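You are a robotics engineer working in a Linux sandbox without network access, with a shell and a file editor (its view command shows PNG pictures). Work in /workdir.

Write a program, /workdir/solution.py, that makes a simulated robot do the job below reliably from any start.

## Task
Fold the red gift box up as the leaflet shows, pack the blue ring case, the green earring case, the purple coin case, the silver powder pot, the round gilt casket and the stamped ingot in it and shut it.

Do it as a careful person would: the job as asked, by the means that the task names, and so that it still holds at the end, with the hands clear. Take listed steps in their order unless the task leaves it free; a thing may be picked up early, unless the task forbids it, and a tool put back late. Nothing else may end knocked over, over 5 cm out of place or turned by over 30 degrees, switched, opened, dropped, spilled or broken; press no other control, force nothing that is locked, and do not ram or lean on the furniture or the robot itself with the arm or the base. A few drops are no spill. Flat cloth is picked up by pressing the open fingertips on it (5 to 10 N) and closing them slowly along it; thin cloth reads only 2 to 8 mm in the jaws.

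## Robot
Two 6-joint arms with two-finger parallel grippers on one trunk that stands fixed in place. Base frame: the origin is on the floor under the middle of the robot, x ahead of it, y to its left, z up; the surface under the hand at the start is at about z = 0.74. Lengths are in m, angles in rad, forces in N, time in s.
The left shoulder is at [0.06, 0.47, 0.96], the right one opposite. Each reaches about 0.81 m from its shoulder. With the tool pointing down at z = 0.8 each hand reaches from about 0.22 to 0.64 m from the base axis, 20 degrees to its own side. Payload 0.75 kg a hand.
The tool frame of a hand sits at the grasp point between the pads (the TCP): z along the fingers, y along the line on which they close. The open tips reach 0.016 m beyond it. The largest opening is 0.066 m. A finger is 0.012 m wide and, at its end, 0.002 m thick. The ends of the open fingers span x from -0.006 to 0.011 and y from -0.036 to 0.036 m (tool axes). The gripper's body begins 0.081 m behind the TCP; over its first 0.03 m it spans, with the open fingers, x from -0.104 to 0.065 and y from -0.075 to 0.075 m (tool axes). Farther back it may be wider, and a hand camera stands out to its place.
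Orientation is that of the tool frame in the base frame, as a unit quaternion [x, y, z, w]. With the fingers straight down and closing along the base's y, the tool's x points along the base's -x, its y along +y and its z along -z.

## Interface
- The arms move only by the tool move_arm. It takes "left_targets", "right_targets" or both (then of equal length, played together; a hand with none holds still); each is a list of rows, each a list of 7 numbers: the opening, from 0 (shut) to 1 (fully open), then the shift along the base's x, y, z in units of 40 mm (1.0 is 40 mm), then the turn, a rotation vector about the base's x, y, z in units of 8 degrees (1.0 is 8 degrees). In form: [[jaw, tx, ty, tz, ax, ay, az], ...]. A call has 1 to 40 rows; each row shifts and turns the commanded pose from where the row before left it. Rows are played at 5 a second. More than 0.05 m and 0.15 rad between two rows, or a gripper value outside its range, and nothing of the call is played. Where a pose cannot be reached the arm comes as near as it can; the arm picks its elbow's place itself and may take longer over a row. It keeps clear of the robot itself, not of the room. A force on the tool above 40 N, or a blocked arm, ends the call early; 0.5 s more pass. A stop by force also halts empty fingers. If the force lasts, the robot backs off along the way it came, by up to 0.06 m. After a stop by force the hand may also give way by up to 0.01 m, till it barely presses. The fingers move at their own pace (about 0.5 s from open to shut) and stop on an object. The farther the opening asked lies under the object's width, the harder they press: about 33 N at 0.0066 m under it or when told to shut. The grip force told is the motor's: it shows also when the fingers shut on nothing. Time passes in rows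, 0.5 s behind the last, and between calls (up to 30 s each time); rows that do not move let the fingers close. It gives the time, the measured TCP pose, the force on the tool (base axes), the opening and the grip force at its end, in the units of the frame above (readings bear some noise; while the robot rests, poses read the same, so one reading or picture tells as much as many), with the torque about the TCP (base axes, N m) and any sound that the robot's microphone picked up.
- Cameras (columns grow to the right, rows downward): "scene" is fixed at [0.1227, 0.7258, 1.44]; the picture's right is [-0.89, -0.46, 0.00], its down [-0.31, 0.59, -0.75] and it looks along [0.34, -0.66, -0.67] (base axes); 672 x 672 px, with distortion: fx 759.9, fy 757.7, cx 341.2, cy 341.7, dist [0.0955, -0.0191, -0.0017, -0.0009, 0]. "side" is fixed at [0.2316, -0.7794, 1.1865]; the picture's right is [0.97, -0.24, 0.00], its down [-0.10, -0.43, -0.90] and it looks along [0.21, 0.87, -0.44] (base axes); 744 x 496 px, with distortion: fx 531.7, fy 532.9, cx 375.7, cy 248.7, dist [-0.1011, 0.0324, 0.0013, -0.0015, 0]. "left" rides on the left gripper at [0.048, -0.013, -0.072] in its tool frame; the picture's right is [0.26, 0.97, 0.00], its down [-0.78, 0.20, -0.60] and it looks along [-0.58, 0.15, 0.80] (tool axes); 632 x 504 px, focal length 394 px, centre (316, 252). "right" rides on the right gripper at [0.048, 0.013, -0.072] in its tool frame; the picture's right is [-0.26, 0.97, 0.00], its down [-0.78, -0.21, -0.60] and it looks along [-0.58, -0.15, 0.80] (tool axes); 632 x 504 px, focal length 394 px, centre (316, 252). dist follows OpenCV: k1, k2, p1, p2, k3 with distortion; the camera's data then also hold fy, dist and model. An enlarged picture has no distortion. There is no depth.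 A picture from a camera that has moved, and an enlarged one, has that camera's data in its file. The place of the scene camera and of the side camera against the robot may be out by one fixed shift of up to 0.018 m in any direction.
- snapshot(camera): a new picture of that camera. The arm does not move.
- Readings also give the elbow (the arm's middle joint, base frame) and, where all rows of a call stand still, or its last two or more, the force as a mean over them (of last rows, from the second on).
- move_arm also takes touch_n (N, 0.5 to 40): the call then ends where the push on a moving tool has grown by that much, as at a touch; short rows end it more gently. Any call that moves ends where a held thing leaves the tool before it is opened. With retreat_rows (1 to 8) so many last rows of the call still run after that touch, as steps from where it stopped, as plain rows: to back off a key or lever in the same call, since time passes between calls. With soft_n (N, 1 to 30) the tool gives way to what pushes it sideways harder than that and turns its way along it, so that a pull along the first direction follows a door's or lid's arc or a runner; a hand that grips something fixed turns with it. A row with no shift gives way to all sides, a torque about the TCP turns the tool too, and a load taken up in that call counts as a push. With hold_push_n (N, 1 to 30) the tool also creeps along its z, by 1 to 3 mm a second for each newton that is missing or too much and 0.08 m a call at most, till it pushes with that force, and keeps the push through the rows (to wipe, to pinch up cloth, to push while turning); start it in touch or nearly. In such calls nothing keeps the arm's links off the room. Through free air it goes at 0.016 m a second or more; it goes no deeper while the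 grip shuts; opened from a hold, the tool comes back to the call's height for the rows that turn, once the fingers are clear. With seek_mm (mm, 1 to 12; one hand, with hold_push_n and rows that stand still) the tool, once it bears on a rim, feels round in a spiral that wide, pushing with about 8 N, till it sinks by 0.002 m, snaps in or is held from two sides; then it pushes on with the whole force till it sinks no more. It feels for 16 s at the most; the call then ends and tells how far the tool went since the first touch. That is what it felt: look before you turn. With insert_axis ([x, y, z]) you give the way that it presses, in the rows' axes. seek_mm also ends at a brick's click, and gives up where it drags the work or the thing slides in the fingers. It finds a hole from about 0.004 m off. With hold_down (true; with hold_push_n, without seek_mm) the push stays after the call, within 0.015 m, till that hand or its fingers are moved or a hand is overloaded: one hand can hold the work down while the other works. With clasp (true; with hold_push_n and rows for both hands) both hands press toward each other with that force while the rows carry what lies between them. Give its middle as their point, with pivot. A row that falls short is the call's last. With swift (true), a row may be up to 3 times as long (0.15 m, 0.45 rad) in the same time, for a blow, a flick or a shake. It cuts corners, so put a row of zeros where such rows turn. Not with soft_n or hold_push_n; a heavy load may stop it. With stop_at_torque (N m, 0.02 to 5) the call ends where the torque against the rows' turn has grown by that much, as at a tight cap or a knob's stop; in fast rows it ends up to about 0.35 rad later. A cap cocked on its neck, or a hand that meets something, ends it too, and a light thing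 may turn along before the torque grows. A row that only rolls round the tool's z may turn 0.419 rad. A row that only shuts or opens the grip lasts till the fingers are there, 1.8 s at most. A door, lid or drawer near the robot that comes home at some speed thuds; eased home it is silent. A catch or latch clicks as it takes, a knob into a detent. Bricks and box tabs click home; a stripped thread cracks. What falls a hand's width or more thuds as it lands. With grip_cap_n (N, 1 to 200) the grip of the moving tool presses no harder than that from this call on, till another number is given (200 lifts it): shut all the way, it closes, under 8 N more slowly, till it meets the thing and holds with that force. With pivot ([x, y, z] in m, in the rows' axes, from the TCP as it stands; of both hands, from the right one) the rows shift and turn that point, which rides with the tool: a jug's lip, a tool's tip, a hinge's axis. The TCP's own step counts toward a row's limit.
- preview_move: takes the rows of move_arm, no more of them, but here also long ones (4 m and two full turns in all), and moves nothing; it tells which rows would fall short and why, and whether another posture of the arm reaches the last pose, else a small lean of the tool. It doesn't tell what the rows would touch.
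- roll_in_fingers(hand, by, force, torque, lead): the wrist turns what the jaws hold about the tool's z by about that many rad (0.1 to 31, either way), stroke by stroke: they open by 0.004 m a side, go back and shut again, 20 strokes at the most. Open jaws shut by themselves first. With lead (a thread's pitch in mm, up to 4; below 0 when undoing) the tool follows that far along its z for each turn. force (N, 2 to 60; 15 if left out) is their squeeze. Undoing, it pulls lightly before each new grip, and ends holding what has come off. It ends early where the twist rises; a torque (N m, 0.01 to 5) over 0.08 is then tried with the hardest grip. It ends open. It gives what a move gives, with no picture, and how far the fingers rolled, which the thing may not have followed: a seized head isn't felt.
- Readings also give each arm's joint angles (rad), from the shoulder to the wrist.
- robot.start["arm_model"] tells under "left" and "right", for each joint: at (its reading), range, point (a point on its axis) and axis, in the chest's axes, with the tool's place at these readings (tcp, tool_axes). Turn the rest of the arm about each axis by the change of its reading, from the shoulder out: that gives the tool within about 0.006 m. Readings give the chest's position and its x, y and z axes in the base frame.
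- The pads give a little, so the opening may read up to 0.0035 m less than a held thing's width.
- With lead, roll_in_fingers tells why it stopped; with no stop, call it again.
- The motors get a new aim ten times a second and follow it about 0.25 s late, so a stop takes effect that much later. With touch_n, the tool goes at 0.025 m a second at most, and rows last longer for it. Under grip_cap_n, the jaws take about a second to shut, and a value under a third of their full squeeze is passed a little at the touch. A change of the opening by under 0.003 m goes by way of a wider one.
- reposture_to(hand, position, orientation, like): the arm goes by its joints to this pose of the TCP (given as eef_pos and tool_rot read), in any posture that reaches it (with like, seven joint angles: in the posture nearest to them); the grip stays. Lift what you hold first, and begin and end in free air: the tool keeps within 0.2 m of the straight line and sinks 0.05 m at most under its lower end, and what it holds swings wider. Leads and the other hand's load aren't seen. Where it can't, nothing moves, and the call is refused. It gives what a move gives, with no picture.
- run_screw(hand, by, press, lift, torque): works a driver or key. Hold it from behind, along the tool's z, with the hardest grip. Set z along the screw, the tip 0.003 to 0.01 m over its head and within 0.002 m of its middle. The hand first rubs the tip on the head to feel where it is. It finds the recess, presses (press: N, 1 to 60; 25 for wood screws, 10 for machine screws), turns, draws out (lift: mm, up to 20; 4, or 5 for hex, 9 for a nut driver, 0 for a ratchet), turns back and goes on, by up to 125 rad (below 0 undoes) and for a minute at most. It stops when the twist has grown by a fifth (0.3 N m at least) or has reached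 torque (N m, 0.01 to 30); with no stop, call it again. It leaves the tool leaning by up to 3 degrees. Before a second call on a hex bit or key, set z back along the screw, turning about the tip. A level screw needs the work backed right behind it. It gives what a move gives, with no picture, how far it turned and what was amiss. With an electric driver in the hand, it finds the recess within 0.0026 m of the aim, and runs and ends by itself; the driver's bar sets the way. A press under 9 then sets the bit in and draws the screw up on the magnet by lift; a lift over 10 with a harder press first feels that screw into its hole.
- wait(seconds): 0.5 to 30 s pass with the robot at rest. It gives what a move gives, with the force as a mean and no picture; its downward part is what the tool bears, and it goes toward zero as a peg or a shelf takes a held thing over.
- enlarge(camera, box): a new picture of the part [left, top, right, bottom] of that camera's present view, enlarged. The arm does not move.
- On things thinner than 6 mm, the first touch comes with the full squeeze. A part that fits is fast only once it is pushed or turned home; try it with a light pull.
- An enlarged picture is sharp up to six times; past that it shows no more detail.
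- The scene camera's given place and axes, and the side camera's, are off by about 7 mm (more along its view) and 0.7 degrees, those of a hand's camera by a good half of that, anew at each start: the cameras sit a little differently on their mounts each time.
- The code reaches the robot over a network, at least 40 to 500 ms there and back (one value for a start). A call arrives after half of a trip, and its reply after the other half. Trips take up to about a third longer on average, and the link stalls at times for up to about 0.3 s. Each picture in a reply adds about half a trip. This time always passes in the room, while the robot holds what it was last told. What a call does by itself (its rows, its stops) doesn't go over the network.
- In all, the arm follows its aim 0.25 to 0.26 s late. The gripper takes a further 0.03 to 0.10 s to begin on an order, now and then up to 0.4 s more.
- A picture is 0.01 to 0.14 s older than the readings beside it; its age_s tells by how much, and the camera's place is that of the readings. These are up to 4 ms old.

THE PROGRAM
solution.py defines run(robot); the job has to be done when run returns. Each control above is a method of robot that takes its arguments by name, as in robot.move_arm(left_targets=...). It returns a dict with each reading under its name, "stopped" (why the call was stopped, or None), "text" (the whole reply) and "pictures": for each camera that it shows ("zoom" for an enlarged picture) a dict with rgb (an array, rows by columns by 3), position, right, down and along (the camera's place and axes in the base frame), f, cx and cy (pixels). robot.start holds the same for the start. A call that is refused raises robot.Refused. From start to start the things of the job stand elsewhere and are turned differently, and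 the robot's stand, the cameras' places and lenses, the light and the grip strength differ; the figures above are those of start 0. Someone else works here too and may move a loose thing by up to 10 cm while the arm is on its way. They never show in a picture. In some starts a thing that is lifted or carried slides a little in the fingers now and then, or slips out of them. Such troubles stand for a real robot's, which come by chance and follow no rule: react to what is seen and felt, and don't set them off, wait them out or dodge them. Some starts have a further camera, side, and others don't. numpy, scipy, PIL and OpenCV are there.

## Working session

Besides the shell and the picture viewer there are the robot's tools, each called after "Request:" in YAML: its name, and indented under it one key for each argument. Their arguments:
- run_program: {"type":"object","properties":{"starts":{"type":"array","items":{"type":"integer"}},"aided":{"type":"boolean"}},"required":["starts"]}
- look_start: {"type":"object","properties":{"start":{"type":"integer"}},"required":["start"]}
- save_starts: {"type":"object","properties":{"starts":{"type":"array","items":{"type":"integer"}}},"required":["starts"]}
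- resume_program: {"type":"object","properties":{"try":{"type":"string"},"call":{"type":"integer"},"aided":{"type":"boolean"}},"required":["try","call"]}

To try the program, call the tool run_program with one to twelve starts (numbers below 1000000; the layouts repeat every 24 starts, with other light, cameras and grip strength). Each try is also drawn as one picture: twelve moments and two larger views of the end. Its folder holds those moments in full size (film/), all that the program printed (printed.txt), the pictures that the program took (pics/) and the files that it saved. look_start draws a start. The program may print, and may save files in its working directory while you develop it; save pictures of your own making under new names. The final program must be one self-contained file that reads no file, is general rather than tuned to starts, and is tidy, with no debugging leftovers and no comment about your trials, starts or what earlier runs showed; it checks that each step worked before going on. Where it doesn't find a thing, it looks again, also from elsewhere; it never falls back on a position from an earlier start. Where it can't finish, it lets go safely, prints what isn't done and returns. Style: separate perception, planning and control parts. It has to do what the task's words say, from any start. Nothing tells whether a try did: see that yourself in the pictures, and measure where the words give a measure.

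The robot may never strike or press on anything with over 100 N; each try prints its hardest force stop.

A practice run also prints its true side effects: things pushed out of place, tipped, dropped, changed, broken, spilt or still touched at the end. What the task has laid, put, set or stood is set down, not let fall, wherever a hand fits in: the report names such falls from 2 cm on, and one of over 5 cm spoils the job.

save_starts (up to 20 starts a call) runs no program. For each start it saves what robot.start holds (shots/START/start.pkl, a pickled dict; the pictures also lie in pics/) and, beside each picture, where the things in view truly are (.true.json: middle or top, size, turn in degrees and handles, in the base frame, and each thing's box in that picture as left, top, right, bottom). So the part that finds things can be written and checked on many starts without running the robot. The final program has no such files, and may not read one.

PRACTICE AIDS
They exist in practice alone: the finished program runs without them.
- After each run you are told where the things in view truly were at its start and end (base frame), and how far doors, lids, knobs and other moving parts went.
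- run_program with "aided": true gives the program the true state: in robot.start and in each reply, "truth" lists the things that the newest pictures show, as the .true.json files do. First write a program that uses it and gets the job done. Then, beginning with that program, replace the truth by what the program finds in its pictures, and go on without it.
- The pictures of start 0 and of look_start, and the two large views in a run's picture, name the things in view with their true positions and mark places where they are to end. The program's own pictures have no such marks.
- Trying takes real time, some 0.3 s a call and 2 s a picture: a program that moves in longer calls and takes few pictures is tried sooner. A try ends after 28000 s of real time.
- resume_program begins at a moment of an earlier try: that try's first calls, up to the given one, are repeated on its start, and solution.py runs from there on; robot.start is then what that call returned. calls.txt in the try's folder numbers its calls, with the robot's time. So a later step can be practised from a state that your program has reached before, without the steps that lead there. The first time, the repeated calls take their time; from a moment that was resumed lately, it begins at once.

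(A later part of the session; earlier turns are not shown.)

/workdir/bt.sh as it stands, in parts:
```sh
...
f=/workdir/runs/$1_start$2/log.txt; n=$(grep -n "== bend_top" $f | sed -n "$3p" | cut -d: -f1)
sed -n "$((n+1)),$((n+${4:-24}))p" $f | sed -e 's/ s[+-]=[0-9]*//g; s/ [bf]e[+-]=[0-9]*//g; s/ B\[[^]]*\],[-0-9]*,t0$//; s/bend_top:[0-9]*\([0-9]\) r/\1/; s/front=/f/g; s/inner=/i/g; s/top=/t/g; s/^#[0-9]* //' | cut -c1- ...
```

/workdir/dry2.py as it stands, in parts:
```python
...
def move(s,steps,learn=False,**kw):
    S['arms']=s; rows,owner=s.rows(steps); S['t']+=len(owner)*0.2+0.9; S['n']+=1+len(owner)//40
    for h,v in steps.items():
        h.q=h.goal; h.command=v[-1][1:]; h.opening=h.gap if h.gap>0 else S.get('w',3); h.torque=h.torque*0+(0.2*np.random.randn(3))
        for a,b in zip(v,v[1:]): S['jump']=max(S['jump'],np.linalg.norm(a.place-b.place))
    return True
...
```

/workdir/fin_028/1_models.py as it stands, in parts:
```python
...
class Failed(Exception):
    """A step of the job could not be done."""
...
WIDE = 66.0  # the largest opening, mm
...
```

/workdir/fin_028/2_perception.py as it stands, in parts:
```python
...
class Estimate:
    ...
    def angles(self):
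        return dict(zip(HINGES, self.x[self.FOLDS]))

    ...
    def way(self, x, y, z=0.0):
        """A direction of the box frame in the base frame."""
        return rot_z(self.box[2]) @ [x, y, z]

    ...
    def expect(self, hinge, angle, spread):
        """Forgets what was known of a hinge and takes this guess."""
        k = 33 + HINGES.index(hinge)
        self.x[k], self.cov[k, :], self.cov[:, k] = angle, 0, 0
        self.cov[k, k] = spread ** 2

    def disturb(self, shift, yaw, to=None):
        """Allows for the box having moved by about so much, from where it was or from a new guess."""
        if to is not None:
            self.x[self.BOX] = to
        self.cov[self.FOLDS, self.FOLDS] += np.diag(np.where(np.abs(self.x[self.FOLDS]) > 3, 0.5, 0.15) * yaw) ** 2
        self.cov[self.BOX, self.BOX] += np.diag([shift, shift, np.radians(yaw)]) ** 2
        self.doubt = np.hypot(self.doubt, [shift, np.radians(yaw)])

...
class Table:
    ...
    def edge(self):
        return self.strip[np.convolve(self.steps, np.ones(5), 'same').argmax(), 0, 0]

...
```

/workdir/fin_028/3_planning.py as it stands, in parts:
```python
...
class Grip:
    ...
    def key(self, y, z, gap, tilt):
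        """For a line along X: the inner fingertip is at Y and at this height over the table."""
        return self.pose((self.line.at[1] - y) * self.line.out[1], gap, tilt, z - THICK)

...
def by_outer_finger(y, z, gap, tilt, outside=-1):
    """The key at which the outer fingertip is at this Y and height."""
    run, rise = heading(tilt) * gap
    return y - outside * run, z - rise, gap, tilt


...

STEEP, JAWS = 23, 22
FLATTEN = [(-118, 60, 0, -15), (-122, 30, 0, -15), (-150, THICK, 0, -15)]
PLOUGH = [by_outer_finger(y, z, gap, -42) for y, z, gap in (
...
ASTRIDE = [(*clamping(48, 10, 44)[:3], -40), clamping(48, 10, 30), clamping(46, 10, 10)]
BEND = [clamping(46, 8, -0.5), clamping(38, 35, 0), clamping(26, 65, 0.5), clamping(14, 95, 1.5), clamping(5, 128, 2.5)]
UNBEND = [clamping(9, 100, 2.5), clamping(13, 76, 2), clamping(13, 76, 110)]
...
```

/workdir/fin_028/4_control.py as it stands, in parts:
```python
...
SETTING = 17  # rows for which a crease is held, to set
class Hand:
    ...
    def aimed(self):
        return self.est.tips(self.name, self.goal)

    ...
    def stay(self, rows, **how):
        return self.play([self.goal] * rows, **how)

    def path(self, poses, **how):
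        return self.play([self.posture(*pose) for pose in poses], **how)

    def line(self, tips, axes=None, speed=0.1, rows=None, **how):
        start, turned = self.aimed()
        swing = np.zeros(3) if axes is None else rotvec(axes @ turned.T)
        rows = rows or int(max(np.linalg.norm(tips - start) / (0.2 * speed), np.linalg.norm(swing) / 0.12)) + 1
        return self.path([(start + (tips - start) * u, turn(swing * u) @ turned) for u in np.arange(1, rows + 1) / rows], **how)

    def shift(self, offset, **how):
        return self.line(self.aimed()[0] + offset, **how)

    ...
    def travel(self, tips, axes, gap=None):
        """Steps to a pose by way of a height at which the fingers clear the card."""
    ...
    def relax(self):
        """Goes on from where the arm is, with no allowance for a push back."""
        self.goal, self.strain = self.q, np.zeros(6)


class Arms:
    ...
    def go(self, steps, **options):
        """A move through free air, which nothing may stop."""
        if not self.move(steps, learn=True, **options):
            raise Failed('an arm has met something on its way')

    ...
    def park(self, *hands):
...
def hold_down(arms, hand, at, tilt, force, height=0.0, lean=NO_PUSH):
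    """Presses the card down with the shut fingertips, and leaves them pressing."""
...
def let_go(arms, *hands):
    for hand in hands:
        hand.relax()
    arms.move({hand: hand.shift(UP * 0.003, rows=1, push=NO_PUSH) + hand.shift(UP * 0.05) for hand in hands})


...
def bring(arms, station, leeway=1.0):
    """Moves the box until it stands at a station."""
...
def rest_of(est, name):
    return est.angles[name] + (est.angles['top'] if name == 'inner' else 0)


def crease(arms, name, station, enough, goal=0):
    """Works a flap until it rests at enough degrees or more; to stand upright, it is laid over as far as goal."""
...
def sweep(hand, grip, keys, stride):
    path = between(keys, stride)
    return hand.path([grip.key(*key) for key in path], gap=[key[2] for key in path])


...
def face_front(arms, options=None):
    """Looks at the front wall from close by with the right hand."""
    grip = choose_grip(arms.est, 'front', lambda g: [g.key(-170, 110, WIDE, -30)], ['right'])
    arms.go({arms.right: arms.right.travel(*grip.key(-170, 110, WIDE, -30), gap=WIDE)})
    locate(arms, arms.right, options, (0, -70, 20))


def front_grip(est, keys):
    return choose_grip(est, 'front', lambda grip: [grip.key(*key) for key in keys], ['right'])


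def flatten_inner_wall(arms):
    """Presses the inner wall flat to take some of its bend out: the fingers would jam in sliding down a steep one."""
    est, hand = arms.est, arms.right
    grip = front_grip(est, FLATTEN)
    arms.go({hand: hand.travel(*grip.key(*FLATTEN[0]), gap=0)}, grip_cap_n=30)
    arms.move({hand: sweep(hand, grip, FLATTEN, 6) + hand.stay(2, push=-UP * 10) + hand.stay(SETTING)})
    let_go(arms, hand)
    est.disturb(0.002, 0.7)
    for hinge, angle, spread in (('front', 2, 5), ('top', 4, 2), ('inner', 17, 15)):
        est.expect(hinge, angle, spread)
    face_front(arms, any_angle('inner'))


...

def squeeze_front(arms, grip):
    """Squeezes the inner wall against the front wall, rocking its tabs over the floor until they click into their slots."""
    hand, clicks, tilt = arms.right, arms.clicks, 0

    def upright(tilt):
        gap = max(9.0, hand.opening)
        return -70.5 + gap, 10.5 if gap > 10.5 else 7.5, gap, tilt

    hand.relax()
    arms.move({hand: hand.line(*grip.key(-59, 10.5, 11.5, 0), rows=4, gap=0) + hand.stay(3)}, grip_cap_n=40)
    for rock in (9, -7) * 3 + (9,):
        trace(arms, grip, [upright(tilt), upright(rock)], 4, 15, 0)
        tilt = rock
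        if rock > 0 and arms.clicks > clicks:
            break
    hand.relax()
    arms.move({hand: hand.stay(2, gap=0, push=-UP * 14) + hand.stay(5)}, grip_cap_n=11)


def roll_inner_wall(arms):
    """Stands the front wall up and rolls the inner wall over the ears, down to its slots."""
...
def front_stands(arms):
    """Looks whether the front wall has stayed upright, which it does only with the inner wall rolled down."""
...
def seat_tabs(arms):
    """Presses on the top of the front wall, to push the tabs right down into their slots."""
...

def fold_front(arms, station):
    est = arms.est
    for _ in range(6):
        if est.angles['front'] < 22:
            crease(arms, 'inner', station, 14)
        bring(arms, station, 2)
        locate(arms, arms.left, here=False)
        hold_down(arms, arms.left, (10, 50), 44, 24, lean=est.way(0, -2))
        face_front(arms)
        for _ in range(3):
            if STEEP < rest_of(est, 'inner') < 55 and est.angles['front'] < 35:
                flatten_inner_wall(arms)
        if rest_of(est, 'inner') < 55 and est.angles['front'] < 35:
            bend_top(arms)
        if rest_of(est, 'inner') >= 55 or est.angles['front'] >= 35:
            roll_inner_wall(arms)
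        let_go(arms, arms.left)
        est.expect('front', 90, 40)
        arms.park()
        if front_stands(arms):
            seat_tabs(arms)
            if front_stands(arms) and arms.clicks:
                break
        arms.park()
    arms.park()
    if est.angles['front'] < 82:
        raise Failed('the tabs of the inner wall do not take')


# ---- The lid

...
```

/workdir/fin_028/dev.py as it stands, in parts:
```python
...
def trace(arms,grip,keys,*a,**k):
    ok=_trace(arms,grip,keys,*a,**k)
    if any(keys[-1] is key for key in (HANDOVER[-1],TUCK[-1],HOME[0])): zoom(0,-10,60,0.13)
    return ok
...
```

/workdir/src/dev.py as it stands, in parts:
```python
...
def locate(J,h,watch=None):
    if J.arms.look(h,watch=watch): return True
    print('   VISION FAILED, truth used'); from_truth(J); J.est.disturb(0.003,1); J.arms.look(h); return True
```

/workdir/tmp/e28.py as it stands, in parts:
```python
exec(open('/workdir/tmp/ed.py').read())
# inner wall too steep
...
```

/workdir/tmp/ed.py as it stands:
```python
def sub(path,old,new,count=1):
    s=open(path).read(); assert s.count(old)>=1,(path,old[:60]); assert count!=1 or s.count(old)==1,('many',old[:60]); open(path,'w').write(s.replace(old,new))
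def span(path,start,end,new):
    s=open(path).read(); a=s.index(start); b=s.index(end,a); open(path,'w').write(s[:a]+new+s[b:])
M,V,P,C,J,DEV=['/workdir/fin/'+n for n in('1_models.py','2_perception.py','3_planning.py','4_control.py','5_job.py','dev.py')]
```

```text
truly, at the start (base frame, m): red gift box middle [0.429, -0.106, 0.741], turned -8.0 degrees; blue ring case middle [0.502, 0.432, 0.75], turned 41.0 degrees; red gift box inside top [0.43, -0.104, 0.743], turned -8.0 degrees; green earring case middle [0.588, 0.188, 0.749], turned 24.0 degrees; purple coin case middle [0.424, -0.429, 0.748], turned 115.0 degrees; silver powder pot middle [0.426, 0.251, 0.75], turned -160.0 degrees; round gilt casket middle [0.608, -0.276, 0.75], turned -162.0 degrees; stamped ingot middle [0.428, -0.325, 0.748], turned -6.0 degrees; red gift box left lid wing middle [0.348, 0.091, 0.741], turned to 0.0 degrees (shut 90.0, open 0.0); red gift box inner wall middle [0.408, -0.251, 0.741], turned to -0.0 degrees (shut 90.0, open 0.0); red gift box wall top middle [0.412, -0.225, 0.741], turned to -0.0 degrees (shut 90.0, open 0.0); red gift box front wall middle [0.416, -0.198, 0.741], turned to -0.0 degrees (shut 90.0, open 0.0); red gift box left back ear middle [0.324, 0.003, 0.741], turned to 0.0 degrees (shut 90.0, open 0.0); red gift box lid middle [0.456, 0.072, 0.741], turned to -0.0 degrees (shut 90.0, open 0.0); red gift box right front ear middle [0.534, -0.218, 0.741], turned to -0.0 degrees (shut 90.0, open 0.0); red gift box lid flap middle [0.468, 0.154, 0.741], turned to 0.0 degrees (shut 90.0, open 0.0)
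truly, at the end (base frame, m): red gift box middle [0.408, -0.058, 0.741], turned 2.0 degrees; blue ring case middle [0.502, 0.432, 0.75], turned 41.0 degrees; red gift box inside top [0.408, -0.056, 0.743], turned 2.0 degrees; green earring case middle [0.588, 0.188, 0.749], turned 24.0 degrees; purple coin case middle [0.424, -0.429, 0.748], turned 115.0 degrees; silver powder pot middle [0.489, 0.3, 0.75], turned -161.0 degrees; round gilt casket middle [0.608, -0.276, 0.75], turned -162.0 degrees; stamped ingot middle [0.497, -0.364, 0.748], turned 0.0 degrees; red gift box inner wall middle [0.411, -0.17, 0.785], turned to 26.8 degrees (shut 90.0, open 0.0); red gift box lid flap middle [0.401, 0.205, 0.742], turned to 0.2 degrees (shut 90.0, open 0.0); red gift box wall top middle [0.411, -0.173, 0.759], turned to 55.9 degrees (shut 90.0, open 0.0); red gift box left front ear middle [0.291, -0.156, 0.742], turned to 0.2 degrees (shut 90.0, open 0.0); red gift box front wall middle [0.411, -0.15, 0.748], turned to 16.9 degrees (shut 90.0, open 0.0); red gift box left lid wing middle [0.294, 0.122, 0.742], turned to 0.2 degrees (shut 90.0, open 0.0); red gift box lid middle [0.403, 0.122, 0.742], turned to -0.0 degrees (shut 90.0, open 0.0); red gift box right front ear middle [0.531, -0.15, 0.742], turned to 0.1 degrees (shut 90.0, open 0.0)
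truly, parts that move: red gift box left lid wing turns from 90 (shut) to 0 (open) degrees: 0 at the start, 0 to 0.2 on the way, 0.2 at the end; red gift box inner wall turns from 90 (shut) to 0 (open) degrees: -0 at the start, -0 to 74.6 on the way, 26.8 at the end; red gift box wall top turns from 90 (shut) to 0 (open) degrees: -0 at the start, -0 to 98.3 on the way, 55.9 at the end; red gift box front wall turns from 90 (shut) to 0 (open) degrees: -0 at the start, -0.7 to 54.3 on the way, 16.9 at the end; red gift box left back ear turns from 90 (shut) to 0 (open) degrees: 0 at the start, 0 to 1.3 on the way, 1.3 at the end; red gift box lid turns from 90 (shut) to 0 (open) degrees: -0 at the start, -0.2 to 0.1 on the way, -0 at the end; red gift box right front ear turns from 90 (shut) to 0 (open) degrees: -0 at the start, -0 to 0.1 on the way, 0.1 at the end; red gift box lid flap turns from 90 (shut) to 0 (open) degrees: 0 at the start, 0 to 0.2 on the way, 0.2 at the end
The box is folded, packed and shut.

start 11: the program ran to its end; ended at 249 s after 116 calls; force stops 0; side effects: none; picture: runs/030_start11/film.png
truly, at the start (base frame, m): red gift box middle [0.479, 0.035, 0.741], turned 2.0 degrees; blue ring case middle [0.543, 0.421, 0.75], turned 42.0 degrees; red gift box inside top [0.478, 0.037, 0.743], turned 2.0 degrees; green earring case middle [0.443, 0.375, 0.749], turned 57.0 degrees; purple coin case middle [0.382, -0.201, 0.748], turned -13.0 degrees; silver powder pot middle [0.368, 0.362, 0.75], turned 140.0 degrees; round gilt casket middle [0.684, -0.359, 0.75], turned 21.0 degrees; stamped ingot middle [0.461, -0.312, 0.748], turned 165.0 degrees; red gift box left lid wing middle [0.364, 0.215, 0.741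], turned to 0.0 degrees (shut 90.0, open 0.0); red gift box left back ear middle [0.356, 0.124, 0.741], turned to 0.0 degrees (shut 90.0, open 0.0); red gift box lid middle [0.474, 0.215, 0.741], turned to -0.0 degrees (shut 90.0, open 0.0); red gift box back wall middle [0.476, 0.128, 0.741], turned to -0.0 degrees (shut 90.0, open 0.0); red gift box left side middle [0.358, 0.032, 0.741], turned to 0.0 degrees (shut 90.0, open 0.0); red gift box lid flap middle [0.471, 0.298, 0.741], turned to 0.0 degrees (shut 90.0, open 0.0); red gift box left front ear middle [0.361, -0.063, 0.741], turned to -0.0 degrees (shut 90.0, open 0.0); red gift box right lid wing middle [0.583, 0.221, 0.741], turned to 0.0 degrees (shut 90.0, open 0.0)
truly, at the end (base frame, m): red gift box middle [0.404, -0.041, 0.742], turned 1.0 degrees; blue ring case middle [0.543, 0.421, 0.75], turned 42.0 degrees; red gift box inside top [0.404, -0.039, 0.743], turned 1.0 degrees; green earring case middle [0.443, 0.375, 0.749], turned 57.0 degrees; purple coin case middle [0.34, -0.34, 0.748], turned -59.0 degrees; silver powder pot middle [0.368, 0.362, 0.75], turned 140.0 degrees; round gilt casket middle [0.684, -0.359, 0.75], turned 21.0 degrees; stamped ingot middle [0.538, -0.303, 0.748], turned -150.0 degrees; red gift box lid flap middle [0.398, 0.222, 0.742], turned to 0.2 degrees (shut 90.0, open 0.0); red gift box inner wall middle [0.406, -0.158, 0.783], turned to 16.8 degrees (shut 90.0, open 0.0); red gift box wall top middle [0.406, -0.156, 0.757], turned to 57.4 degrees (shut 90.0, open 0.0); red gift box left lid wing middle [0.29, 0.14, 0.742], turned to 0.3 degrees (shut 90.0, open 0.0); red gift box left front ear middle [0.286, -0.138, 0.742], turned to 0.3 degrees (shut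 90.0, open 0.0); red gift box lid middle [0.4, 0.139, 0.742], turned to -0.0 degrees (shut 90.0, open 0.0); red gift box front wall middle [0.406, -0.133, 0.748], turned to 14.9 degrees (shut 90.0, open 0.0); red gift box right lid wing middle [0.51, 0.145, 0.742], turned to 0.2 degrees (shut 90.0, open 0.0)
truly, parts that move: red gift box left lid wing turns from 90 (shut) to 0 (open) degrees: 0 at the start, 0 to 0.4 on the way, 0.3 at the end; red gift box left back ear turns from 90 (shut) to 0 (open) degrees: 0 at the start, 0 to 1.4 on the way, 1.3 at the end; red gift box lid turns from 90 (shut) to 0 (open) degrees: -0 at the start, -0.2 to 0.1 on the way, -0 at the end; red gift box back wall turns from 90 (shut) to 0 (open) degrees: -0 at the start, -0.1 to 8 on the way, -0 at the end; red gift box left side turns from 90 (shut) to 0 (open) degrees: 0 at the start, 0 to 0.2 on the way, 0.2 at the end; red gift box lid flap turns from 90 (shut) to 0 (open) degrees: 0 at the start, 0 to 0.3 on the way, 0.2 at the end; red gift box left front ear turns from 90 (shut) to 0 (open) degrees: -0 at the start, -0 to 0.4 on the way, 0.3 at the end; red gift box right lid wing turns from 90 (shut) to 0 (open) degrees: 0 at the start, 0 to 0.2 on the way, 0.2 at the end
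The box is folded, packed and shut.

start 12: the program ran to its end; ended at 275 s after 130 calls; force stops 0; side effects: none; picture: runs/030_start12/film.png
truly, at the start (base frame, m): red gift box middle [0.473, -0.032, 0.741], turned 22.0 degrees; blue ring case middle [0.464, 0.315, 0.75], turned 149.0 degrees; red gift box inside top [0.472, -0.03, 0.743], turned 22.0 degrees; green earring case middle [0.541, 0.275, 0.749], turned 126.0 degrees; purple coin case middle [0.419, -0.428, 0.748], turned 32.0 degrees; silver powder pot middle [0.645, 0.268, 0.75], turned -148.0 degrees; round gilt casket middle [0.344, -0.389, 0.75], turned 149.0 degrees; stamped ingot middle [0.548, -0.419, 0.748], turned 26.0 degrees; red gift box left lid wing middle [0.303, 0.097, 0.741], turned to 0.0 degrees (shut 90.0, open 0.0); red gift box lid middle [0.406, 0.135, 0.741], turned to -0.0 degrees (shut 90.0, open 0.0); red gift box left front ear middle [0.397, -0.165, 0.741], turned to -0.0 degrees (shut 90.0, open 0.0); red gift box lid flap middle [0.375, 0.212, 0.741], turned to 0.0 degrees (shut 90.0, open 0.0); red gift box left back ear middle [0.327, 0.009, 0.741], turned to 0.0 degrees (shut 90.0, open 0.0); red gift box left side middle [0.361, -0.077, 0.741], turned to 0.0 degrees (shut 90.0, open 0.0); red gift box back wall middle [0.438, 0.054, 0.741], turned to -0.0 degrees (shut 90.0, open 0.0); red gift box right lid wing middle [0.507, 0.179, 0.741], turned to 0.0 degrees (shut 90.0, open 0.0)
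truly, at the end (base frame, m): red gift box middle [0.42, -0.045, 0.741], turned 6.0 degrees; blue ring case middle [0.464, 0.315, 0.75], turned 149.0 degrees; red gift box inside top [0.42, -0.043, 0.743], turned 6.0 degrees; green earring case middle [0.541, 0.275, 0.749], turned 126.0 degrees; purple coin case middle [0.419, -0.428, 0.748], turned 32.0 degrees; silver powder pot middle [0.645, 0.268, 0.75], turned -148.0 degrees; round gilt casket middle [0.344, -0.389, 0.75], turned 149.0 degrees; stamped ingot middle [0.548, -0.419, 0.748], turned 26.0 degrees; red gift box lid flap middle [0.393, 0.217, 0.742], turned to 0.1 degrees (shut 90.0, open 0.0); red gift box inner wall middle [0.433, -0.164, 0.78], turned to 14.5 degrees (shut 90.0, open 0.0); red gift box wall top middle [0.432, -0.161, 0.754], turned to 58.9 degrees (shut 90.0, open 0.0); red gift box left front ear middle [0.311, -0.152, 0.742], turned to 0.2 degrees (shut 90.0, open 0.0); red gift box lid middle [0.401, 0.134, 0.742], turned to -0.0 degrees (shut 90.0, open 0.0); red gift box left lid wing middle [0.292, 0.126, 0.742], turned to 0.2 degrees (shut 90.0, open 0.0); red gift box front wall middle [0.43, -0.137, 0.746], turned to 11.5 degrees (shut 90.0, open 0.0); red gift box right lid wing middle [0.51, 0.149, 0.742], turned to 0.1 degrees (shut 90.0, open 0.0)
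truly, parts that move: red gift box left lid wing turns from 90 (shut) to 0 (open) degrees: 0 at the start, 0 to 0.3 on the way, 0.2 at the end; red gift box lid turns from 90 (shut) to 0 (open) degrees: -0 at the start, -0.4 to 0.1 on the way, -0 at the end; red gift box left front ear turns from 90 (shut) to 0 (open) degrees: -0 at the start, -0 to 0.2 on the way, 0.2 at the end; red gift box lid flap turns from 90 (shut) to 0 (open) degrees: 0 at the start, 0 to 0.2 on the way, 0.1 at the end; red gift box left back ear turns from 90 (shut) to 0 (open) degrees: 0 at the start, 0 to 0.8 on the way, 0.8 at the end; red gift box left side turns from 90 (shut) to 0 (open) degrees: 0 at the start, 0 to 0.1 on the way, 0.1 at the end; red gift box back wall turns from 90 (shut) to 0 (open) degrees: -0 at the start, -0.1 to 0.9 on the way, 0 at the end; red gift box right lid wing turns from 90 (shut) to 0 (open) degrees: 0 at the start, 0 to 0.1 on the way, 0.1 at the end
The box is folded, packed and shut.
```

```bash
cd /workdir; for s in 0 1 2 3 4 5 6 8 9 10 11 12; do echo -n "#### $s "; f=runs/030_start$s/log.txt; for n in $(grep -n "== clamp" $f | cut -d: -f1); do sed -n "$n,$((n+30))p" $f | awk '{print} /clamped/{exit}' | grep -v TEXT | sed -e 's/ s[+-]=[0-9]*//g; s/ [bf]e[+-]=[0-9]*//g; s/ B\[[^]]*\],[-0-9]*,t[0-9]$//; s/clamp_test:[0-9]* r//; s/front=/f/g; s/inner=/i/g; s/top=/t/g; s/^#[0-9]* //; s/ e\[[^]]*\]//; s/ at\[[-0-9]* /[/; s/F\[[-0-9]* /F[/; s/ o[0-9.]* |//' | cut -c1-80 | tr '\n' ';'; echo; done; done
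```

```text
#### 0 == clamp A | i29;[-130 42] F[-1 -9] f7 i34 t4;[-126 36] F[-5 4] f5 i37 t5;[-119 27] F[-5 3] f6 i37 t5;[-111 18] F[-7 4] f7 i35 t4;[-103 16] F[-7 4] back=2 f10 i29 t3;[-102 16] F[-7 2] back=2 f10 i29 t3;[-101 17] F[-7 1] back=2 f10 i29 t3;[-102 14] F[-2 -6] back=3 f11 i30 t3;[-105 15] F[-1 -6] back=3 f12 i30 t3;[-104 23] F[-2 -3] back=6 f13 i30 t3;[-94 37] F[-2 -8] back=6 f34 i22;[-101 36] F[-0 -10] back=5 f30 i22;[-99 40] F[-4 1] back=6 f32 i22;[-101 37] F[-0 1] back=5 f31 i22;[-102 36] F[-1 3] back=4 f30 i22;[-98 36] F[1 1] back=2 f44 i16;   clamped True;
#### 1 == clamp B | i23;[-129 44] F[-1 -9] f10 i30 t5;[-126 36] F[-5 4] f7 i33 t6;[-118 28] F[-7 5] f7 i33 t6;[-110 18] F[-8 4] f8 i30 t5;[-104 16] F[-10 3] f11 i26 t4;[-99 17] F[-11 4] f15 i25 t4;[-100 17] F[-5 -9] f15 i25 t4;[-99 18] F[0 -11] f15 i25 t4;[-98 24] F[1 -12] f23 i24 t4;[-93 31] F[-4 -9] f40 i24 t3;[-93 33] F[-2 -10] f44 i24 t3;[-98 35] F[4 -10] f44 i23 t3;[-101 36] F[4 -10] f43 i23 t3;[-102 37] F[-7 1] f43 i23 t3;[-102 36] F[0 0] f43 i23 t3;[-103 36] F[-8 3] f43 i23 t3;[-103 36] F[-7 6] f48 i11;   clamped True;
#### 2 == clamp A | i17;[-131 41] F[-2 -8] f10 i25 t6;[-126 35] F[-7 5] f8 i27 t7;[-117 27] F[-7 5] f9 i27 t6;[-108 18] F[-7 5] f10 i25 t6;[-104 15] F[-9 4] f13 i24 t6;[-103 15] F[-8 -0] f14 i23 t6;[-102 15] F[-4 -6] f14 i23 t6;[-102 14] F[1 -9] f14 i23 t6;[-104 13] F[1 -9] f18 i20 t5;[-104 16] F[-1 -12] f20 i20 t5;[-101 25] F[-4 -10] f31 i19 t4;[-99 28] F[-3 -11] back=2 f33 i19 t4;[-99 35] F[-2 -11] back=4 f34 i19 t4;[-102 36] F[-1 -11] back=4 f33 i19 t3;[-101 37] F[2 -5] back=4 f34 i19 t3;[-104 33] F[-0 1] back=3 f33 i19 t3;[-103 33] F[-0 0] back=2 f40 i15 t7;   clamped True;
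#### 3 == clamp B | i20;[-130 42] F[-0 -8] f11 i27 t6;[-125 34] F[-7 4] f8 i29 t7;[-118 28] F[-8 4] f9 i30 t7;[-110 18] F[-9 4] f9 i26 t6;[-104 16] F[-10 4] f12 i24 t6;[-100 16] F[-10 2] f15 i23 t5;[-99 16] F[-3 -9] f15 i23 t5;[-99 17] F[-3 -10] f16 i23 t5;[-96 26] F[1 -11] f28 i21 t4;[-94 29] F[-4 -9] f38 i21 t3;[-93 34] F[-1 -11] back=2 f44 i21 t3;[-99 36] F[4 -11] f43 i21 t3;[-100 36] F[2 -6] f44 i21 t3;[-102 35] F[0 -2] f43 i21 t3;[-102 35] F[0 -1] f43 i21 t3;[-103 34] F[-3 -1] f42 i21 t3;[-103 35] F[-3 1] f47 i11 t2;   clamped True;
#### 4 == clamp A | i34;[-130 44] F[-1 -8] f6 i38 t4;[-126 37] F[-6 4] f4 i42 t5;[-119 27] F[-6 4] f4 i41 t4;[-113 18] F[-7 4] f4 i40 t4;[-108 14] F[-11 4] f9 i36 t4;[-105 14] F[-10 -5] f11 i34 t3;[-96 16] F[-3 -10] f20 i33 t3;[-96 17] F[1 -10] f20 i33 t3;[-98 16] F[0 -4] f24 i33 t3;[-101 16] F[3 -11] f24 i33 t3;[-102 23] F[-2 -10] back=2 f26 i33 t3;[-101 29] F[-2 -11] back=3 f30 i33 t3;[-100 36] F[-1 -11] back=5 f31 i33 t3;[-101 38] F[4 -10] back=5 f30 i33 t3;[-102 37] F[0 -1] back=5 f30 i33 t3;[-103 36] F[-3 3] back=5 f30 i33 t3;[-101 36] F[0 1] back=3 f40 i15 t5;   clamped True;
#### 5 == clamp B | i36 t2;[-131 45] F[-0 -8] f6 i41 t4;[-126 37] F[-6 4] f2 i46 t4;[-119 28] F[-8 5] f3 i47 t4;[-113 17] F[-9 4] f3 i42 t4;[-106 15] F[-13 4] f8 i39 t3;[-98 17] F[-9 -5] f15 i36 t3;[-96 18] F[-0 -10] f17 i36 t3;[-96 18] F[1 -10] f17 i36 t3;[-98 23] F[2 -12] back=2 f20 i36 t3;[-94 31] F[-4 -10] back=2 f34 i36 t3;[-94 33] F[-2 -11] back=3 f39 i35 t2;[-100 36] F[4 -4] back=2 f41 i29;[-100 36] F[-0 0] back=2 f41 i28;[-103 35] F[-1 0] f40 i28 t2;[-103 36] F[-6 0] f40 i28 t2;[-103 35] F[-3 1] f41 i28 t2;[-104 34] F[-3 3] f45 i13 t3;   clamped True;
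#### 6 == clamp A | i27;[-131 44] F[0 -8] f9 i33 t5;[-128 36] F[-6 3] f5 i36 t5;[-119 27] F[-7 4] f6 i37 t5;[-113 19] F[-9 4] f7 i35 t5;[-104 14] F[-10 5] f13 i28 t4;[-103 15] F[-7 -8] f14 i28 t4;[-103 15] F[-3 -10] f15 i28 t4;[-102 16] F[-9 -9] f15 i28 t4;[-100 17] F[1 -11] f25 i28 t4;[-101 17] F[4 -11] f27 i28 t4;[-101 25] F[-3 -9] f33 i28 t4;[-99 27] F[-2 -11] f36 i28 t3;[-100 38] F[-2 -12] back=3 f39 i27 t3;[-102 39] F[-3 -1] back=3 f39 i27 t3;[-103 38] F[0 1] back=3 f39 i27 t3;[-103 37] F[-6 1] back=2 f40 i27 t3;[-102 37] F[-5 4] f48 i9 t3;   clamped True;
#### 8 == clamp B | i34 t3;[-131 45] F[-1 -9] f6 i37 t7;[-126 37] F[-5 4] f3 i42 t8;[-119 26] F[-6 4] f3 i41 t8;[-113 18] F[-8 5] f4 i38 t7;[-107 16] F[-13 5] f8 i36 t7;[-99 18] F[-9 -2] f16 i34 t7;[-93 24] F[1 -10] f30 i34 t7;[-92 30] F[-2 -12] f37 i34 t6;[-94 32] F[-1 -12] back=2 f42 i29 t3;[-98 35] F[5 -6] back=2 f43 i24 t4;[-102 37] F[5 -11] f42 i23 t5;[-102 38] F[-5 -0] f42 i23 t5;[-102 37] F[-6 2] f43 i23 t5;[-102 36] F[-5 1] f43 i23 t5;[-102 35] F[-6 2] f48 i11 t2;   clamped True;
#### 9 == clamp A | i31;[-130 45] F[-1 -8] f8 i36 t4;[-126 36] F[-5 4] f4 i39 t4;[-119 27] F[-6 5] f4 i39 t4;[-111 17] F[-7 4] f5 i38 t4;[-108 14] F[-12 5] f9 i34 t4;[-104 15] F[-10 -4] f12 i32 t4;[-99 17] F[-7 -6] f14 i32 t4;[-99 16] F[-1 -8] f13 i32 t4;[-101 14] F[-0 -10] back=2 f15 i31 t4;[-102 16] F[3 -11] back=3 f16 i31 t4;[-102 23] F[-4 -9] back=5 f16 i31 t4;[-101 29] F[-4 -9] back=7 f17 i31 t4;[-100 35] F[-4 -10] back=8 f19 i31 t4;[-100 35] F[-3 -8] back=8 f19 i31 t4;[-96 38] F[2 -7] back=5 f39 i20;   clamped True;
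#### 10 == clamp B | i35 t2;[-129 45] F[-2 -7] f6 i40 t5;[-126 37] F[-5 4] f3 i44 t6;[-119 27] F[-7 5] f3 i46 t6;[-111 17] F[-8 3] f5 i38 t5;[-105 16] F[-13 3] f10 i37 t5;[-96 18] F[-11 4] back=2 f12 i36 t5;[-96 18] F[0 -6] back=2 f12 i35 t5;[-96 18] F[-5 -6] back=2 f12 i35 t5;[-99 23] F[2 -10] back=4 f12 i35 t5;[-99 29] F[-4 -10] back=6 f14 i35 t5;[-97 36] F[-3 -11] back=8 f22 i35 t5;[-99 36] F[5 -10] back=8 f23 i35 t5;[-100 36] F[5 -10] back=8 f22 i35 t5;[-101 36] F[3 -10] back=8 f21 i35 t5;[-98 39] F[6 -8] back=6 f36 i20 t3;   clamped True;
#### 11 == clamp A | i16;[-129 45] F[-2 -8] f8 i35 t5;[-126 38] F[-6 5] f5 i38 t5;[-118 28] F[-8 6] f5 i38 t6;[-111 18] F[-7 4] f6 i36 t4;[-107 14] F[-11 4] f10 i30 t4;[-105 15] F[-7 -8] f12 i27 t4;[-103 16] F[-7 -9] f13 i26 t4;[-99 17] F[-2 -10] f14 i25 t4;[-98 17] F[3 -11] back=2 f17 i25 t4;[-102 17] F[2 -10] back=3 f16 i25 t4;[-103 24] F[-2 -10] back=5 f18 i25 t4;[-101 31] F[-3 -10] back=6 f20 i25 t4;[-101 36] F[-1 -11] back=8 f20 i25 t4;[-102 37] F[6 -11] back=8 f20 i25 t4;[-102 37] F[1 -0] back=8 f20 i25 t4;[-103 36] F[-6 1] back=8 f19 i25 t4;[-97 39] F[-1 -1] back=4 f40 i14 t5;   clamped True;
#### 12 == clamp B | i14;[-130 45] F[-1 -9] f9 i31 t6;[-126 38] F[-5 5] f6 i34 t6;[-118 28] F[-6 4] f7 i34 t6;[-111 17] F[-6 4] f7 i30 t5;[-101 17] F[-6 3] f13 i24 t5;[-100 18] F[-5 -6] f14 i24 t5;[-100 18] F[-1 -8] f15 i24 t5;[-100 20] F[0 -10] f20 i24 t5;[-93 32] F[-3 -10] f41 i23 t4;[-95 34] F[-1 -11] f44 i23 t4;[-100 36] F[3 -10] f45 i22 t4;[-100 37] F[-3 1] f48 i17 t2;[-102 37] F[-0 2] f45 i17 t2;[-103 36] F[-0 2] f44 i17 t2;[-103 35] F[-6 3] f42 i17 t2;[-103 35] F[-7 3] f47 i10 t4;   clamped True;
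```

```bash
cd /workdir; cp -r fin fin_030pre; cat > tmp/e31.py <<'EOF'
import sys; sys.path.insert(0,'/workdir/tmp')
from ed import *
span(P,"STEEP, JAWS = 23, 22\n","BEND = [clamping",'''# The right hand's ways for the front wall: up with the inner wall, down along it, under the front wall's edge and up with that.
PLOUGH = [by_outer_finger(y, z, gap, -42) for y, z, gap in (
    (-182, 34, 56), (-180, 6, 56), (-152, 6, 56), (-150, 24, 50), (-144, 32, 42))]
UNDER = [PLOUGH[-1], by_outer_finger(-122, 6, 36, -42), by_outer_finger(-112, 5.5, 36, -42)]
RAISE = [UNDER[-1], by_outer_finger(-110, 15, 30, -42), by_outer_finger(-106, 24, 22, -38), by_outer_finger(-103, 30, 14, -36)]
''')
span(C,"def flatten_inner_wall(arms):","def squeeze_front(",'''def top_is_bent(est):
    return rest_of(est, 'inner') >= 55 or est.angles['front'] >= 35


def bend_top(arms):
    """Clamps the inner wall with the strip above the front wall and creases it over at that wall's edge. Tells if it has."""
    est, hand = arms.est, arms.right
    grip = front_grip(est, PLOUGH + UNDER + RAISE + BEND + UNBEND)
    arms.go({hand: hand.travel(*grip.key(*PLOUGH[0]), gap=PLOUGH[0][2])}, grip_cap_n=40)
    clamped = (arms.move({hand: sweep(hand, grip, PLOUGH, 7)}) and trace(arms, grip, UNDER, 6, 18, exact=True)
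               and trace(arms, grip, RAISE, 5, 18) and trace(arms, grip, [RAISE[-1], BEND[0]], 4, 20, 11, exact=True)
               and arms.move({hand: hand.stay(4, gap=0)}) and 1 < hand.opening < 6)
    if clamped and trace(arms, grip, BEND, 6, 25):
        arms.move({hand: hand.stay(SETTING)})
        hand.relax()
        arms.move({hand: sweep(hand, grip, BEND[-1:] + UNBEND[:2], 7) + hand.stay(2, gap=30)
                   + hand.line(*grip.key(*UNBEND[2]), gap=WIDE)})
    else:
        hand.relax()
        arms.move({hand: hand.stay(3, gap=30) + hand.shift(-hand.aimed()[1][:, 2] * 0.07)})
    bends = [(top, 17) for top in (3, 25, 45, 55, 65)] if clamped else [(3, inner) for inner in range(5, 70, 10)]
    est.disturb(0.004, 1.5)
    for hinge, angle, spread in (('front', 5, 15), ('top', 55, 25) if clamped else ('top', 4, 3), ('inner', 17, 12 if clamped else 25)):
        est.expect(hinge, angle, spread)
    face_front(arms, [{'front': front, 'top': top, 'inner': inner} for front in (0, 10, 20) for top, inner in bends])
    return clamped and top_is_bent(est)


''')
span(C,"def fold_front(arms, station):","# ---- The lid",'''def fold_front(arms, station):
    """Creases the front wall's top, rolls the inner wall in and seats its tabs, over and again until the wall stands."""
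    est = arms.est
    bent = top_is_bent(est)
    for _ in range(6):
        if est.angles['front'] < 22:
            crease(arms, 'inner', station, 14)
        bring(arms, station, 2)
        locate(arms, arms.left, here=False)
        hold_down(arms, arms.left, (10, 50), 44, 24, lean=est.way(0, -2))
        face_front(arms)
        bent = (bent and top_is_bent(est)) or bend_top(arms)
        if bent:
            roll_inner_wall(arms)
            est.expect('front', 90, 40)
        let_go(arms, arms.left)
        arms.park()
        if bent and front_stands(arms):
            seat_tabs(arms)
            if front_stands(arms) and arms.clicks:
                break
        arms.park()
    arms.park()
    if est.angles['front'] < 82:
        raise Failed('the tabs of the inner wall do not take')


''')
EOF
python3 tmp/e31.py; cat dry2.py; sed -n 70,101p fin/dev.py
```

```text
# kinematic dry run of the final code: ideal robot, perception from truth
import sys,glob,json,pickle,time,numpy as np
G={}
for f in sorted(glob.glob('fin/[1-5]_*.py')): exec(compile(open(f).read(),f,'exec'),G)
globals().update(G)
import util
out=[]; S={}
def move(s,steps,learn=False,**kw):
    S['arms']=s; rows,owner=s.rows(steps); S['t']+=len(owner)*0.2+0.9; S['n']+=1+len(owner)//40
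    for h,v in steps.items():
        h.q=h.goal; h.command=v[-1][1:]; h.opening=h.gap if h.gap>0 else S.get('w',3); h.torque=h.torque*0+(0.2*np.random.randn(3))
        for a,b in zip(v,v[1:]): S['jump']=max(S['jump'],np.linalg.norm(a.place-b.place))
    return True
def repose(s,h,pose): h.q=h.goal=h.posture(*pose); h.command=forward(h.name,h.q)
class V: pass
def picture(s,h): S['t']+=1.5; S['pics']+=1; return V()
class Sight:
    view=None
    def find(s,name,near=None,*a): return S['items'][name]
    def cover(s,*a): return 1
def sight(s,h): S['t']+=1.5; S['pics']+=1; return Sight()
def see_box(s,h,q,v,options=None):
    s.box_seen[h]+=1
    if options and options[-1].get('front')==90:
        for n in('front','top','inner'): s.expect(n,90,1)
        S['arms'].clicks=1
    if options and 'lid' in options[0]:
        S['lids']+=1
        for n,v in zip(('back','lid'),[(32,16),(87,88),(90,90)][S['lids']-1]): s.expect(n,v,1)
    if options and len(options[0])==1:
        n=list(options[0])[0]
        if s.angles[n]>80: s.expect(n,max(88,s.angles[n]),1)
    return True
def take(s,sight,names):
    for n in names: s.items[n]=S['items'][n]
Arms.move=move; Arms.repose=repose; Arms.picture=picture; Arms.sight=sight; Arms.wait=lambda s,t:S.update(t=S['t']+t); Estimate.see_box=see_box; Table.take=take; G['TableView']=lambda *a:None
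Hand.feel=lambda *a:None; _att=Job.attempt; Job.attempt=lambda s,*a,**k:(lambda r:(out.append('TROUBLE '+r) if r else 0,r)[1])(_att(s,*a,**k)); Table.edge=property(lambda s:S['edge'])
def find_blank(s,views):
    s.est.x[Estimate.BOX]=S['box']; g=Table.GRID; s.table.votes=np.where((g[...,1]>-0.43)&(g[...,1]<0.55)&(g[...,0]<0.8)&~((g[...,0]>0.64)&(g[...,1]>-0.2)&(g[...,1]<0.3)),1.0,-1.0)
Job.find_blank=find_blank
def wrapf(name,show,before=None,after=None):
    f=G[name]
    def g(*a,**k):
        if before: before(*a)
        out.append(show(*a)); r=f(*a,**k)
        if after: after(*a)
        return r
    G[name]=g
wrapf('prise',lambda a,g,*_:f'p{g.hand[0]}{g.lean}',lambda *a:S.update(w=45),lambda *a:S.update(w=3)); wrapf('wrap',lambda a,g,*_:f'w{g.lean}'); wrapf('slide',lambda *a:'slide'); wrapf('carry',lambda *a:'carry')
wrapf('shift_thing',lambda a,t,n,tr:f"{n.split()[-2][:4]}:{tr.hand[0]}{tr.pick.lean}{'' if tr.pick.gap==66 else 'n'}"+('' if abs(tr.put.place[1])<0.1 else f'>{tr.put.place[0]:.2f},{tr.put.place[1]:.2f}'),lambda a,t,n,tr,*_:S.update(w=tr.pick.span),lambda a,t,n,*_:(S.update(w=3),S['items'].update({n:t.items[n]})))
G['STEEP']=5; wrapf('flatten_inner_wall',lambda a:'flat'); wrapf('press_lid',lambda a:'press'); wrapf('roll_inner_wall',lambda a:'roll'); wrapf('bend_top',lambda a:'bend')
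_fg=G['front_grip']
def fg(*a):
    g=_fg(*a); out.append(f'g{g.lean}'); return g
G['front_grip']=fg
G['print']=lambda *a:out.append(' '.join(a)[:90])
class Rb:
    class Refused(Exception): pass
for k in map(int,sys.argv[1:]) if len(sys.argv)>1 else range(24):
    r=Rb(); r.start=util.load(k); r.start['pictures']={}; r.start['text']=''; T=util.truth(k); out.clear(); t0=time.time()
    import re
    D=eval(re.search(r'STARTS=(\{.*\})',open('dry.py').read()).group(1)); x,y,a=D[k]
    S.update(lids=0,t=0,n=0,pics=0,jump=0,w=3,box=np.array([x,y,np.radians(a)]),edge=0.337 if k==20 else 0.283,items={})
    for j,n in enumerate(ITEMS):
        t=T.get(n) or util.truth(k+24).get(n) if k<16 else T.get(n)
        S['items'][n]=Sighting(n,np.array(t['centre'][:2]),np.radians(t['yaw']),0.9) if t else Sighting(n,np.array([0.34+0.05*j,0.48 if j in(0,1,3) else -0.38]),0.3,0.9)
    G['run'](r); print(k,f"t{S['t']:.0f} n{S['n']} p{S['pics']} j{S['jump']*1000:.0f} {time.time()-t0:.0f}s",' '.join(out))
        t=D.T.get(n); log('   item',n,vec(s.at,3),f'{np.degrees(s.yaw):.0f} q{s.quality:.2f}','' if t is None else f"err{vec((s.at-t['centre'][:2])*1000,0)} yaw{t['yaw']:.0f}")
G=globals()
traced(G,'crease',lambda a,n,*r:(n,r[1:])); traced(G,'fold_ear',lambda a,h,n:n); traced(G,'slide',lambda a,to:to); traced(G,'carry',lambda a,to:to)
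traced(G,'prise',lambda a,g,r,t:f'{g.hand} lean{g.lean} rest{r:.0f}'); traced(G,'wrap',lambda a,g,r,t:f'{g.hand} lean{g.lean} rest{r:.0f} goal{t}')
traced(G,'bend_top'); traced(G,'roll_inner_wall',after=lambda *a:zoom(0,-69,30,0.1)); traced(G,'squeeze_front',after=lambda *a:zoom(0,-69,30,0.1))
traced(G,'seat_tabs',after=lambda *a:(zoom(0,-69,30,0.1),log('   clicks',D.job.arms.clicks)))
traced(G,'lift_lid',after=lambda *a:zoom(0,80,50,0.18)); traced(G,'push_lid_over',after=lambda r,*a:(log('   ok',r),zoom(0,20,50,0.15,'scene'))); traced(G,'tuck_flap',after=lambda r,*a:(log('   ok',r),zoom(0,20,50,0.15))); traced(G,'shut_lid',after=lambda *a:(zoom(0,20,50,0.15),zoom(0,20,50,0.15,'scene'))); traced(G,'lid_gape',after=lambda r,*a:log('   gape',r)); traced(G,'press_lid',after=lambda *a:zoom(0,20,50,0.15)); traced(G,'flatten_inner_wall')
traced(G,'shift_thing',lambda a,t,n,tr:f"{n} {tr.hand} {vec(tr.pick.place,3)} c{tr.pick.closing:.0f} l{tr.pick.lean} g{tr.pick.gap} -> {vec(tr.put.place,3)} c{tr.put.closing:.0f} true{vec(D.T[n]['centre'],3) if n in D.T else ''} yaw{D.T[n]['yaw'] if n in D.T else ''}",lambda r,a,t,n,*_:log('   arrived',r,vec(D.T[n]['centre'],3) if n in D.T else ''))
traced(Job,'search',lambda j,n,*a:len(n),items); traced(Job,'find_again',lambda j,n,at:(n,at)); traced(Job,'pack',lambda j,n:n); traced(Job,'clear'); traced(Job,'shut'); traced(Job,'withdraw'); traced(Job,'survey',after=lambda r,j:log('   edge',j.table.edge))
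_trace=trace
def trace(arms,grip,keys,*a,**k):
    ok=_trace(arms,grip,keys,*a,**k)
    if any(keys[-1] is key for key in (HANDOVER[-1],TUCK[-1],HOME[0])): zoom(0,-10,60,0.13)
    return ok
KEYS={0: [0.3268, 0.1336, 0.9996], 1: [0.3229, 0.1442, 1.0485], 2: [0.3979, 0.2885, 1.0736], 3: [0.344, 0.074, 0.9979], 4: [0.3329, 0.1167, 1.016], 5: [0.3923, 0.1407, 0.9776], 6: [0.4352, 0.2692, 0.9967], 7: [0.3402, 0.0934, 1.0222], 8: [0.4315, 0.3505, 1.0445], 9: [0.3302, 0.1257, 1.0545], 10: [0.3354, 0.1098, 0.9993], 11: [0.3738, 0.1856, 0.9681], 12: [0.3305, 0.1244, 1.0437], 13: [0.2841, 0.0487, 1.0396], 14: [0.2737, 0.0919, 1.0631], 15: [0.2673, 0.1114, 1.0687], 16: [0.267, 0.1112, 1.0713], 17: [0.3266, 0.1328, 1.0021], 18: [0.3771, 0.178, 0.9736], 19: [0.3414, 0.0886, 1.0153], 20: [0.3289, 0.128, 0.994], 21: [0.3246, 0.1394, 0.9998], 22: [0.3741, 0.1848, 1.0186], 23: [0.365, 0.2027, 0.9985], 24: [0.3676, 0.1979, 1.0268], 25: [0.3695, 0.1943, 1.0158], 26: [0.3646, 0.2039, 1.0377], 27: [0.3439, 0.0742, 1.0095], 28: [0.3335, 0.1148, 1.0322], 29: [0.3812, 0.1691, 0.9858], 30: [0.3767, 0.1791, 0.9975], 31: [0.3365, 0.1067, 0.9913], 32: [0.3948, 0.3421, 1.0567], 33: [0.3158, 0.1584, 1.0281], 34: [0.2774, 0.0823, 1.0675], 35: [0.3576, 0.2158, 0.9926], 36: [0.3492, 0.6863, 0.9757], 37: [0.3474, 0.0575, 0.9977], 38: [0.3305, 0.1231, 0.9993], 39: [0.338, 0.1014, 1.0116]}
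_attempt=Job.attempt
def dev_attempt(s,step,afresh=False):
    r=_attempt(s,step,afresh)
    if r: print('TROUBLE',r)
    return r
Job.attempt=dev_attempt
_init=Job.__init__
def dev_init(s,robot): _init(s,robot); D.job=s
Job.__init__=dev_init
_run=run
def variant(k): pass
def afterwards(): pass
def run(robot):
    D.k=min(KEYS,key=lambda s:np.abs(np.array(KEYS[s])-robot.start['left_eef_pos']).sum()); variant(D.k)
    try: _run(Spy(robot)); afterwards()
    except Exception: print(traceback.format_exc()[-1200:])
    log('== end',f't={D.t:.0f}','clicks',D.job.arms.clicks,'|',tru())
```

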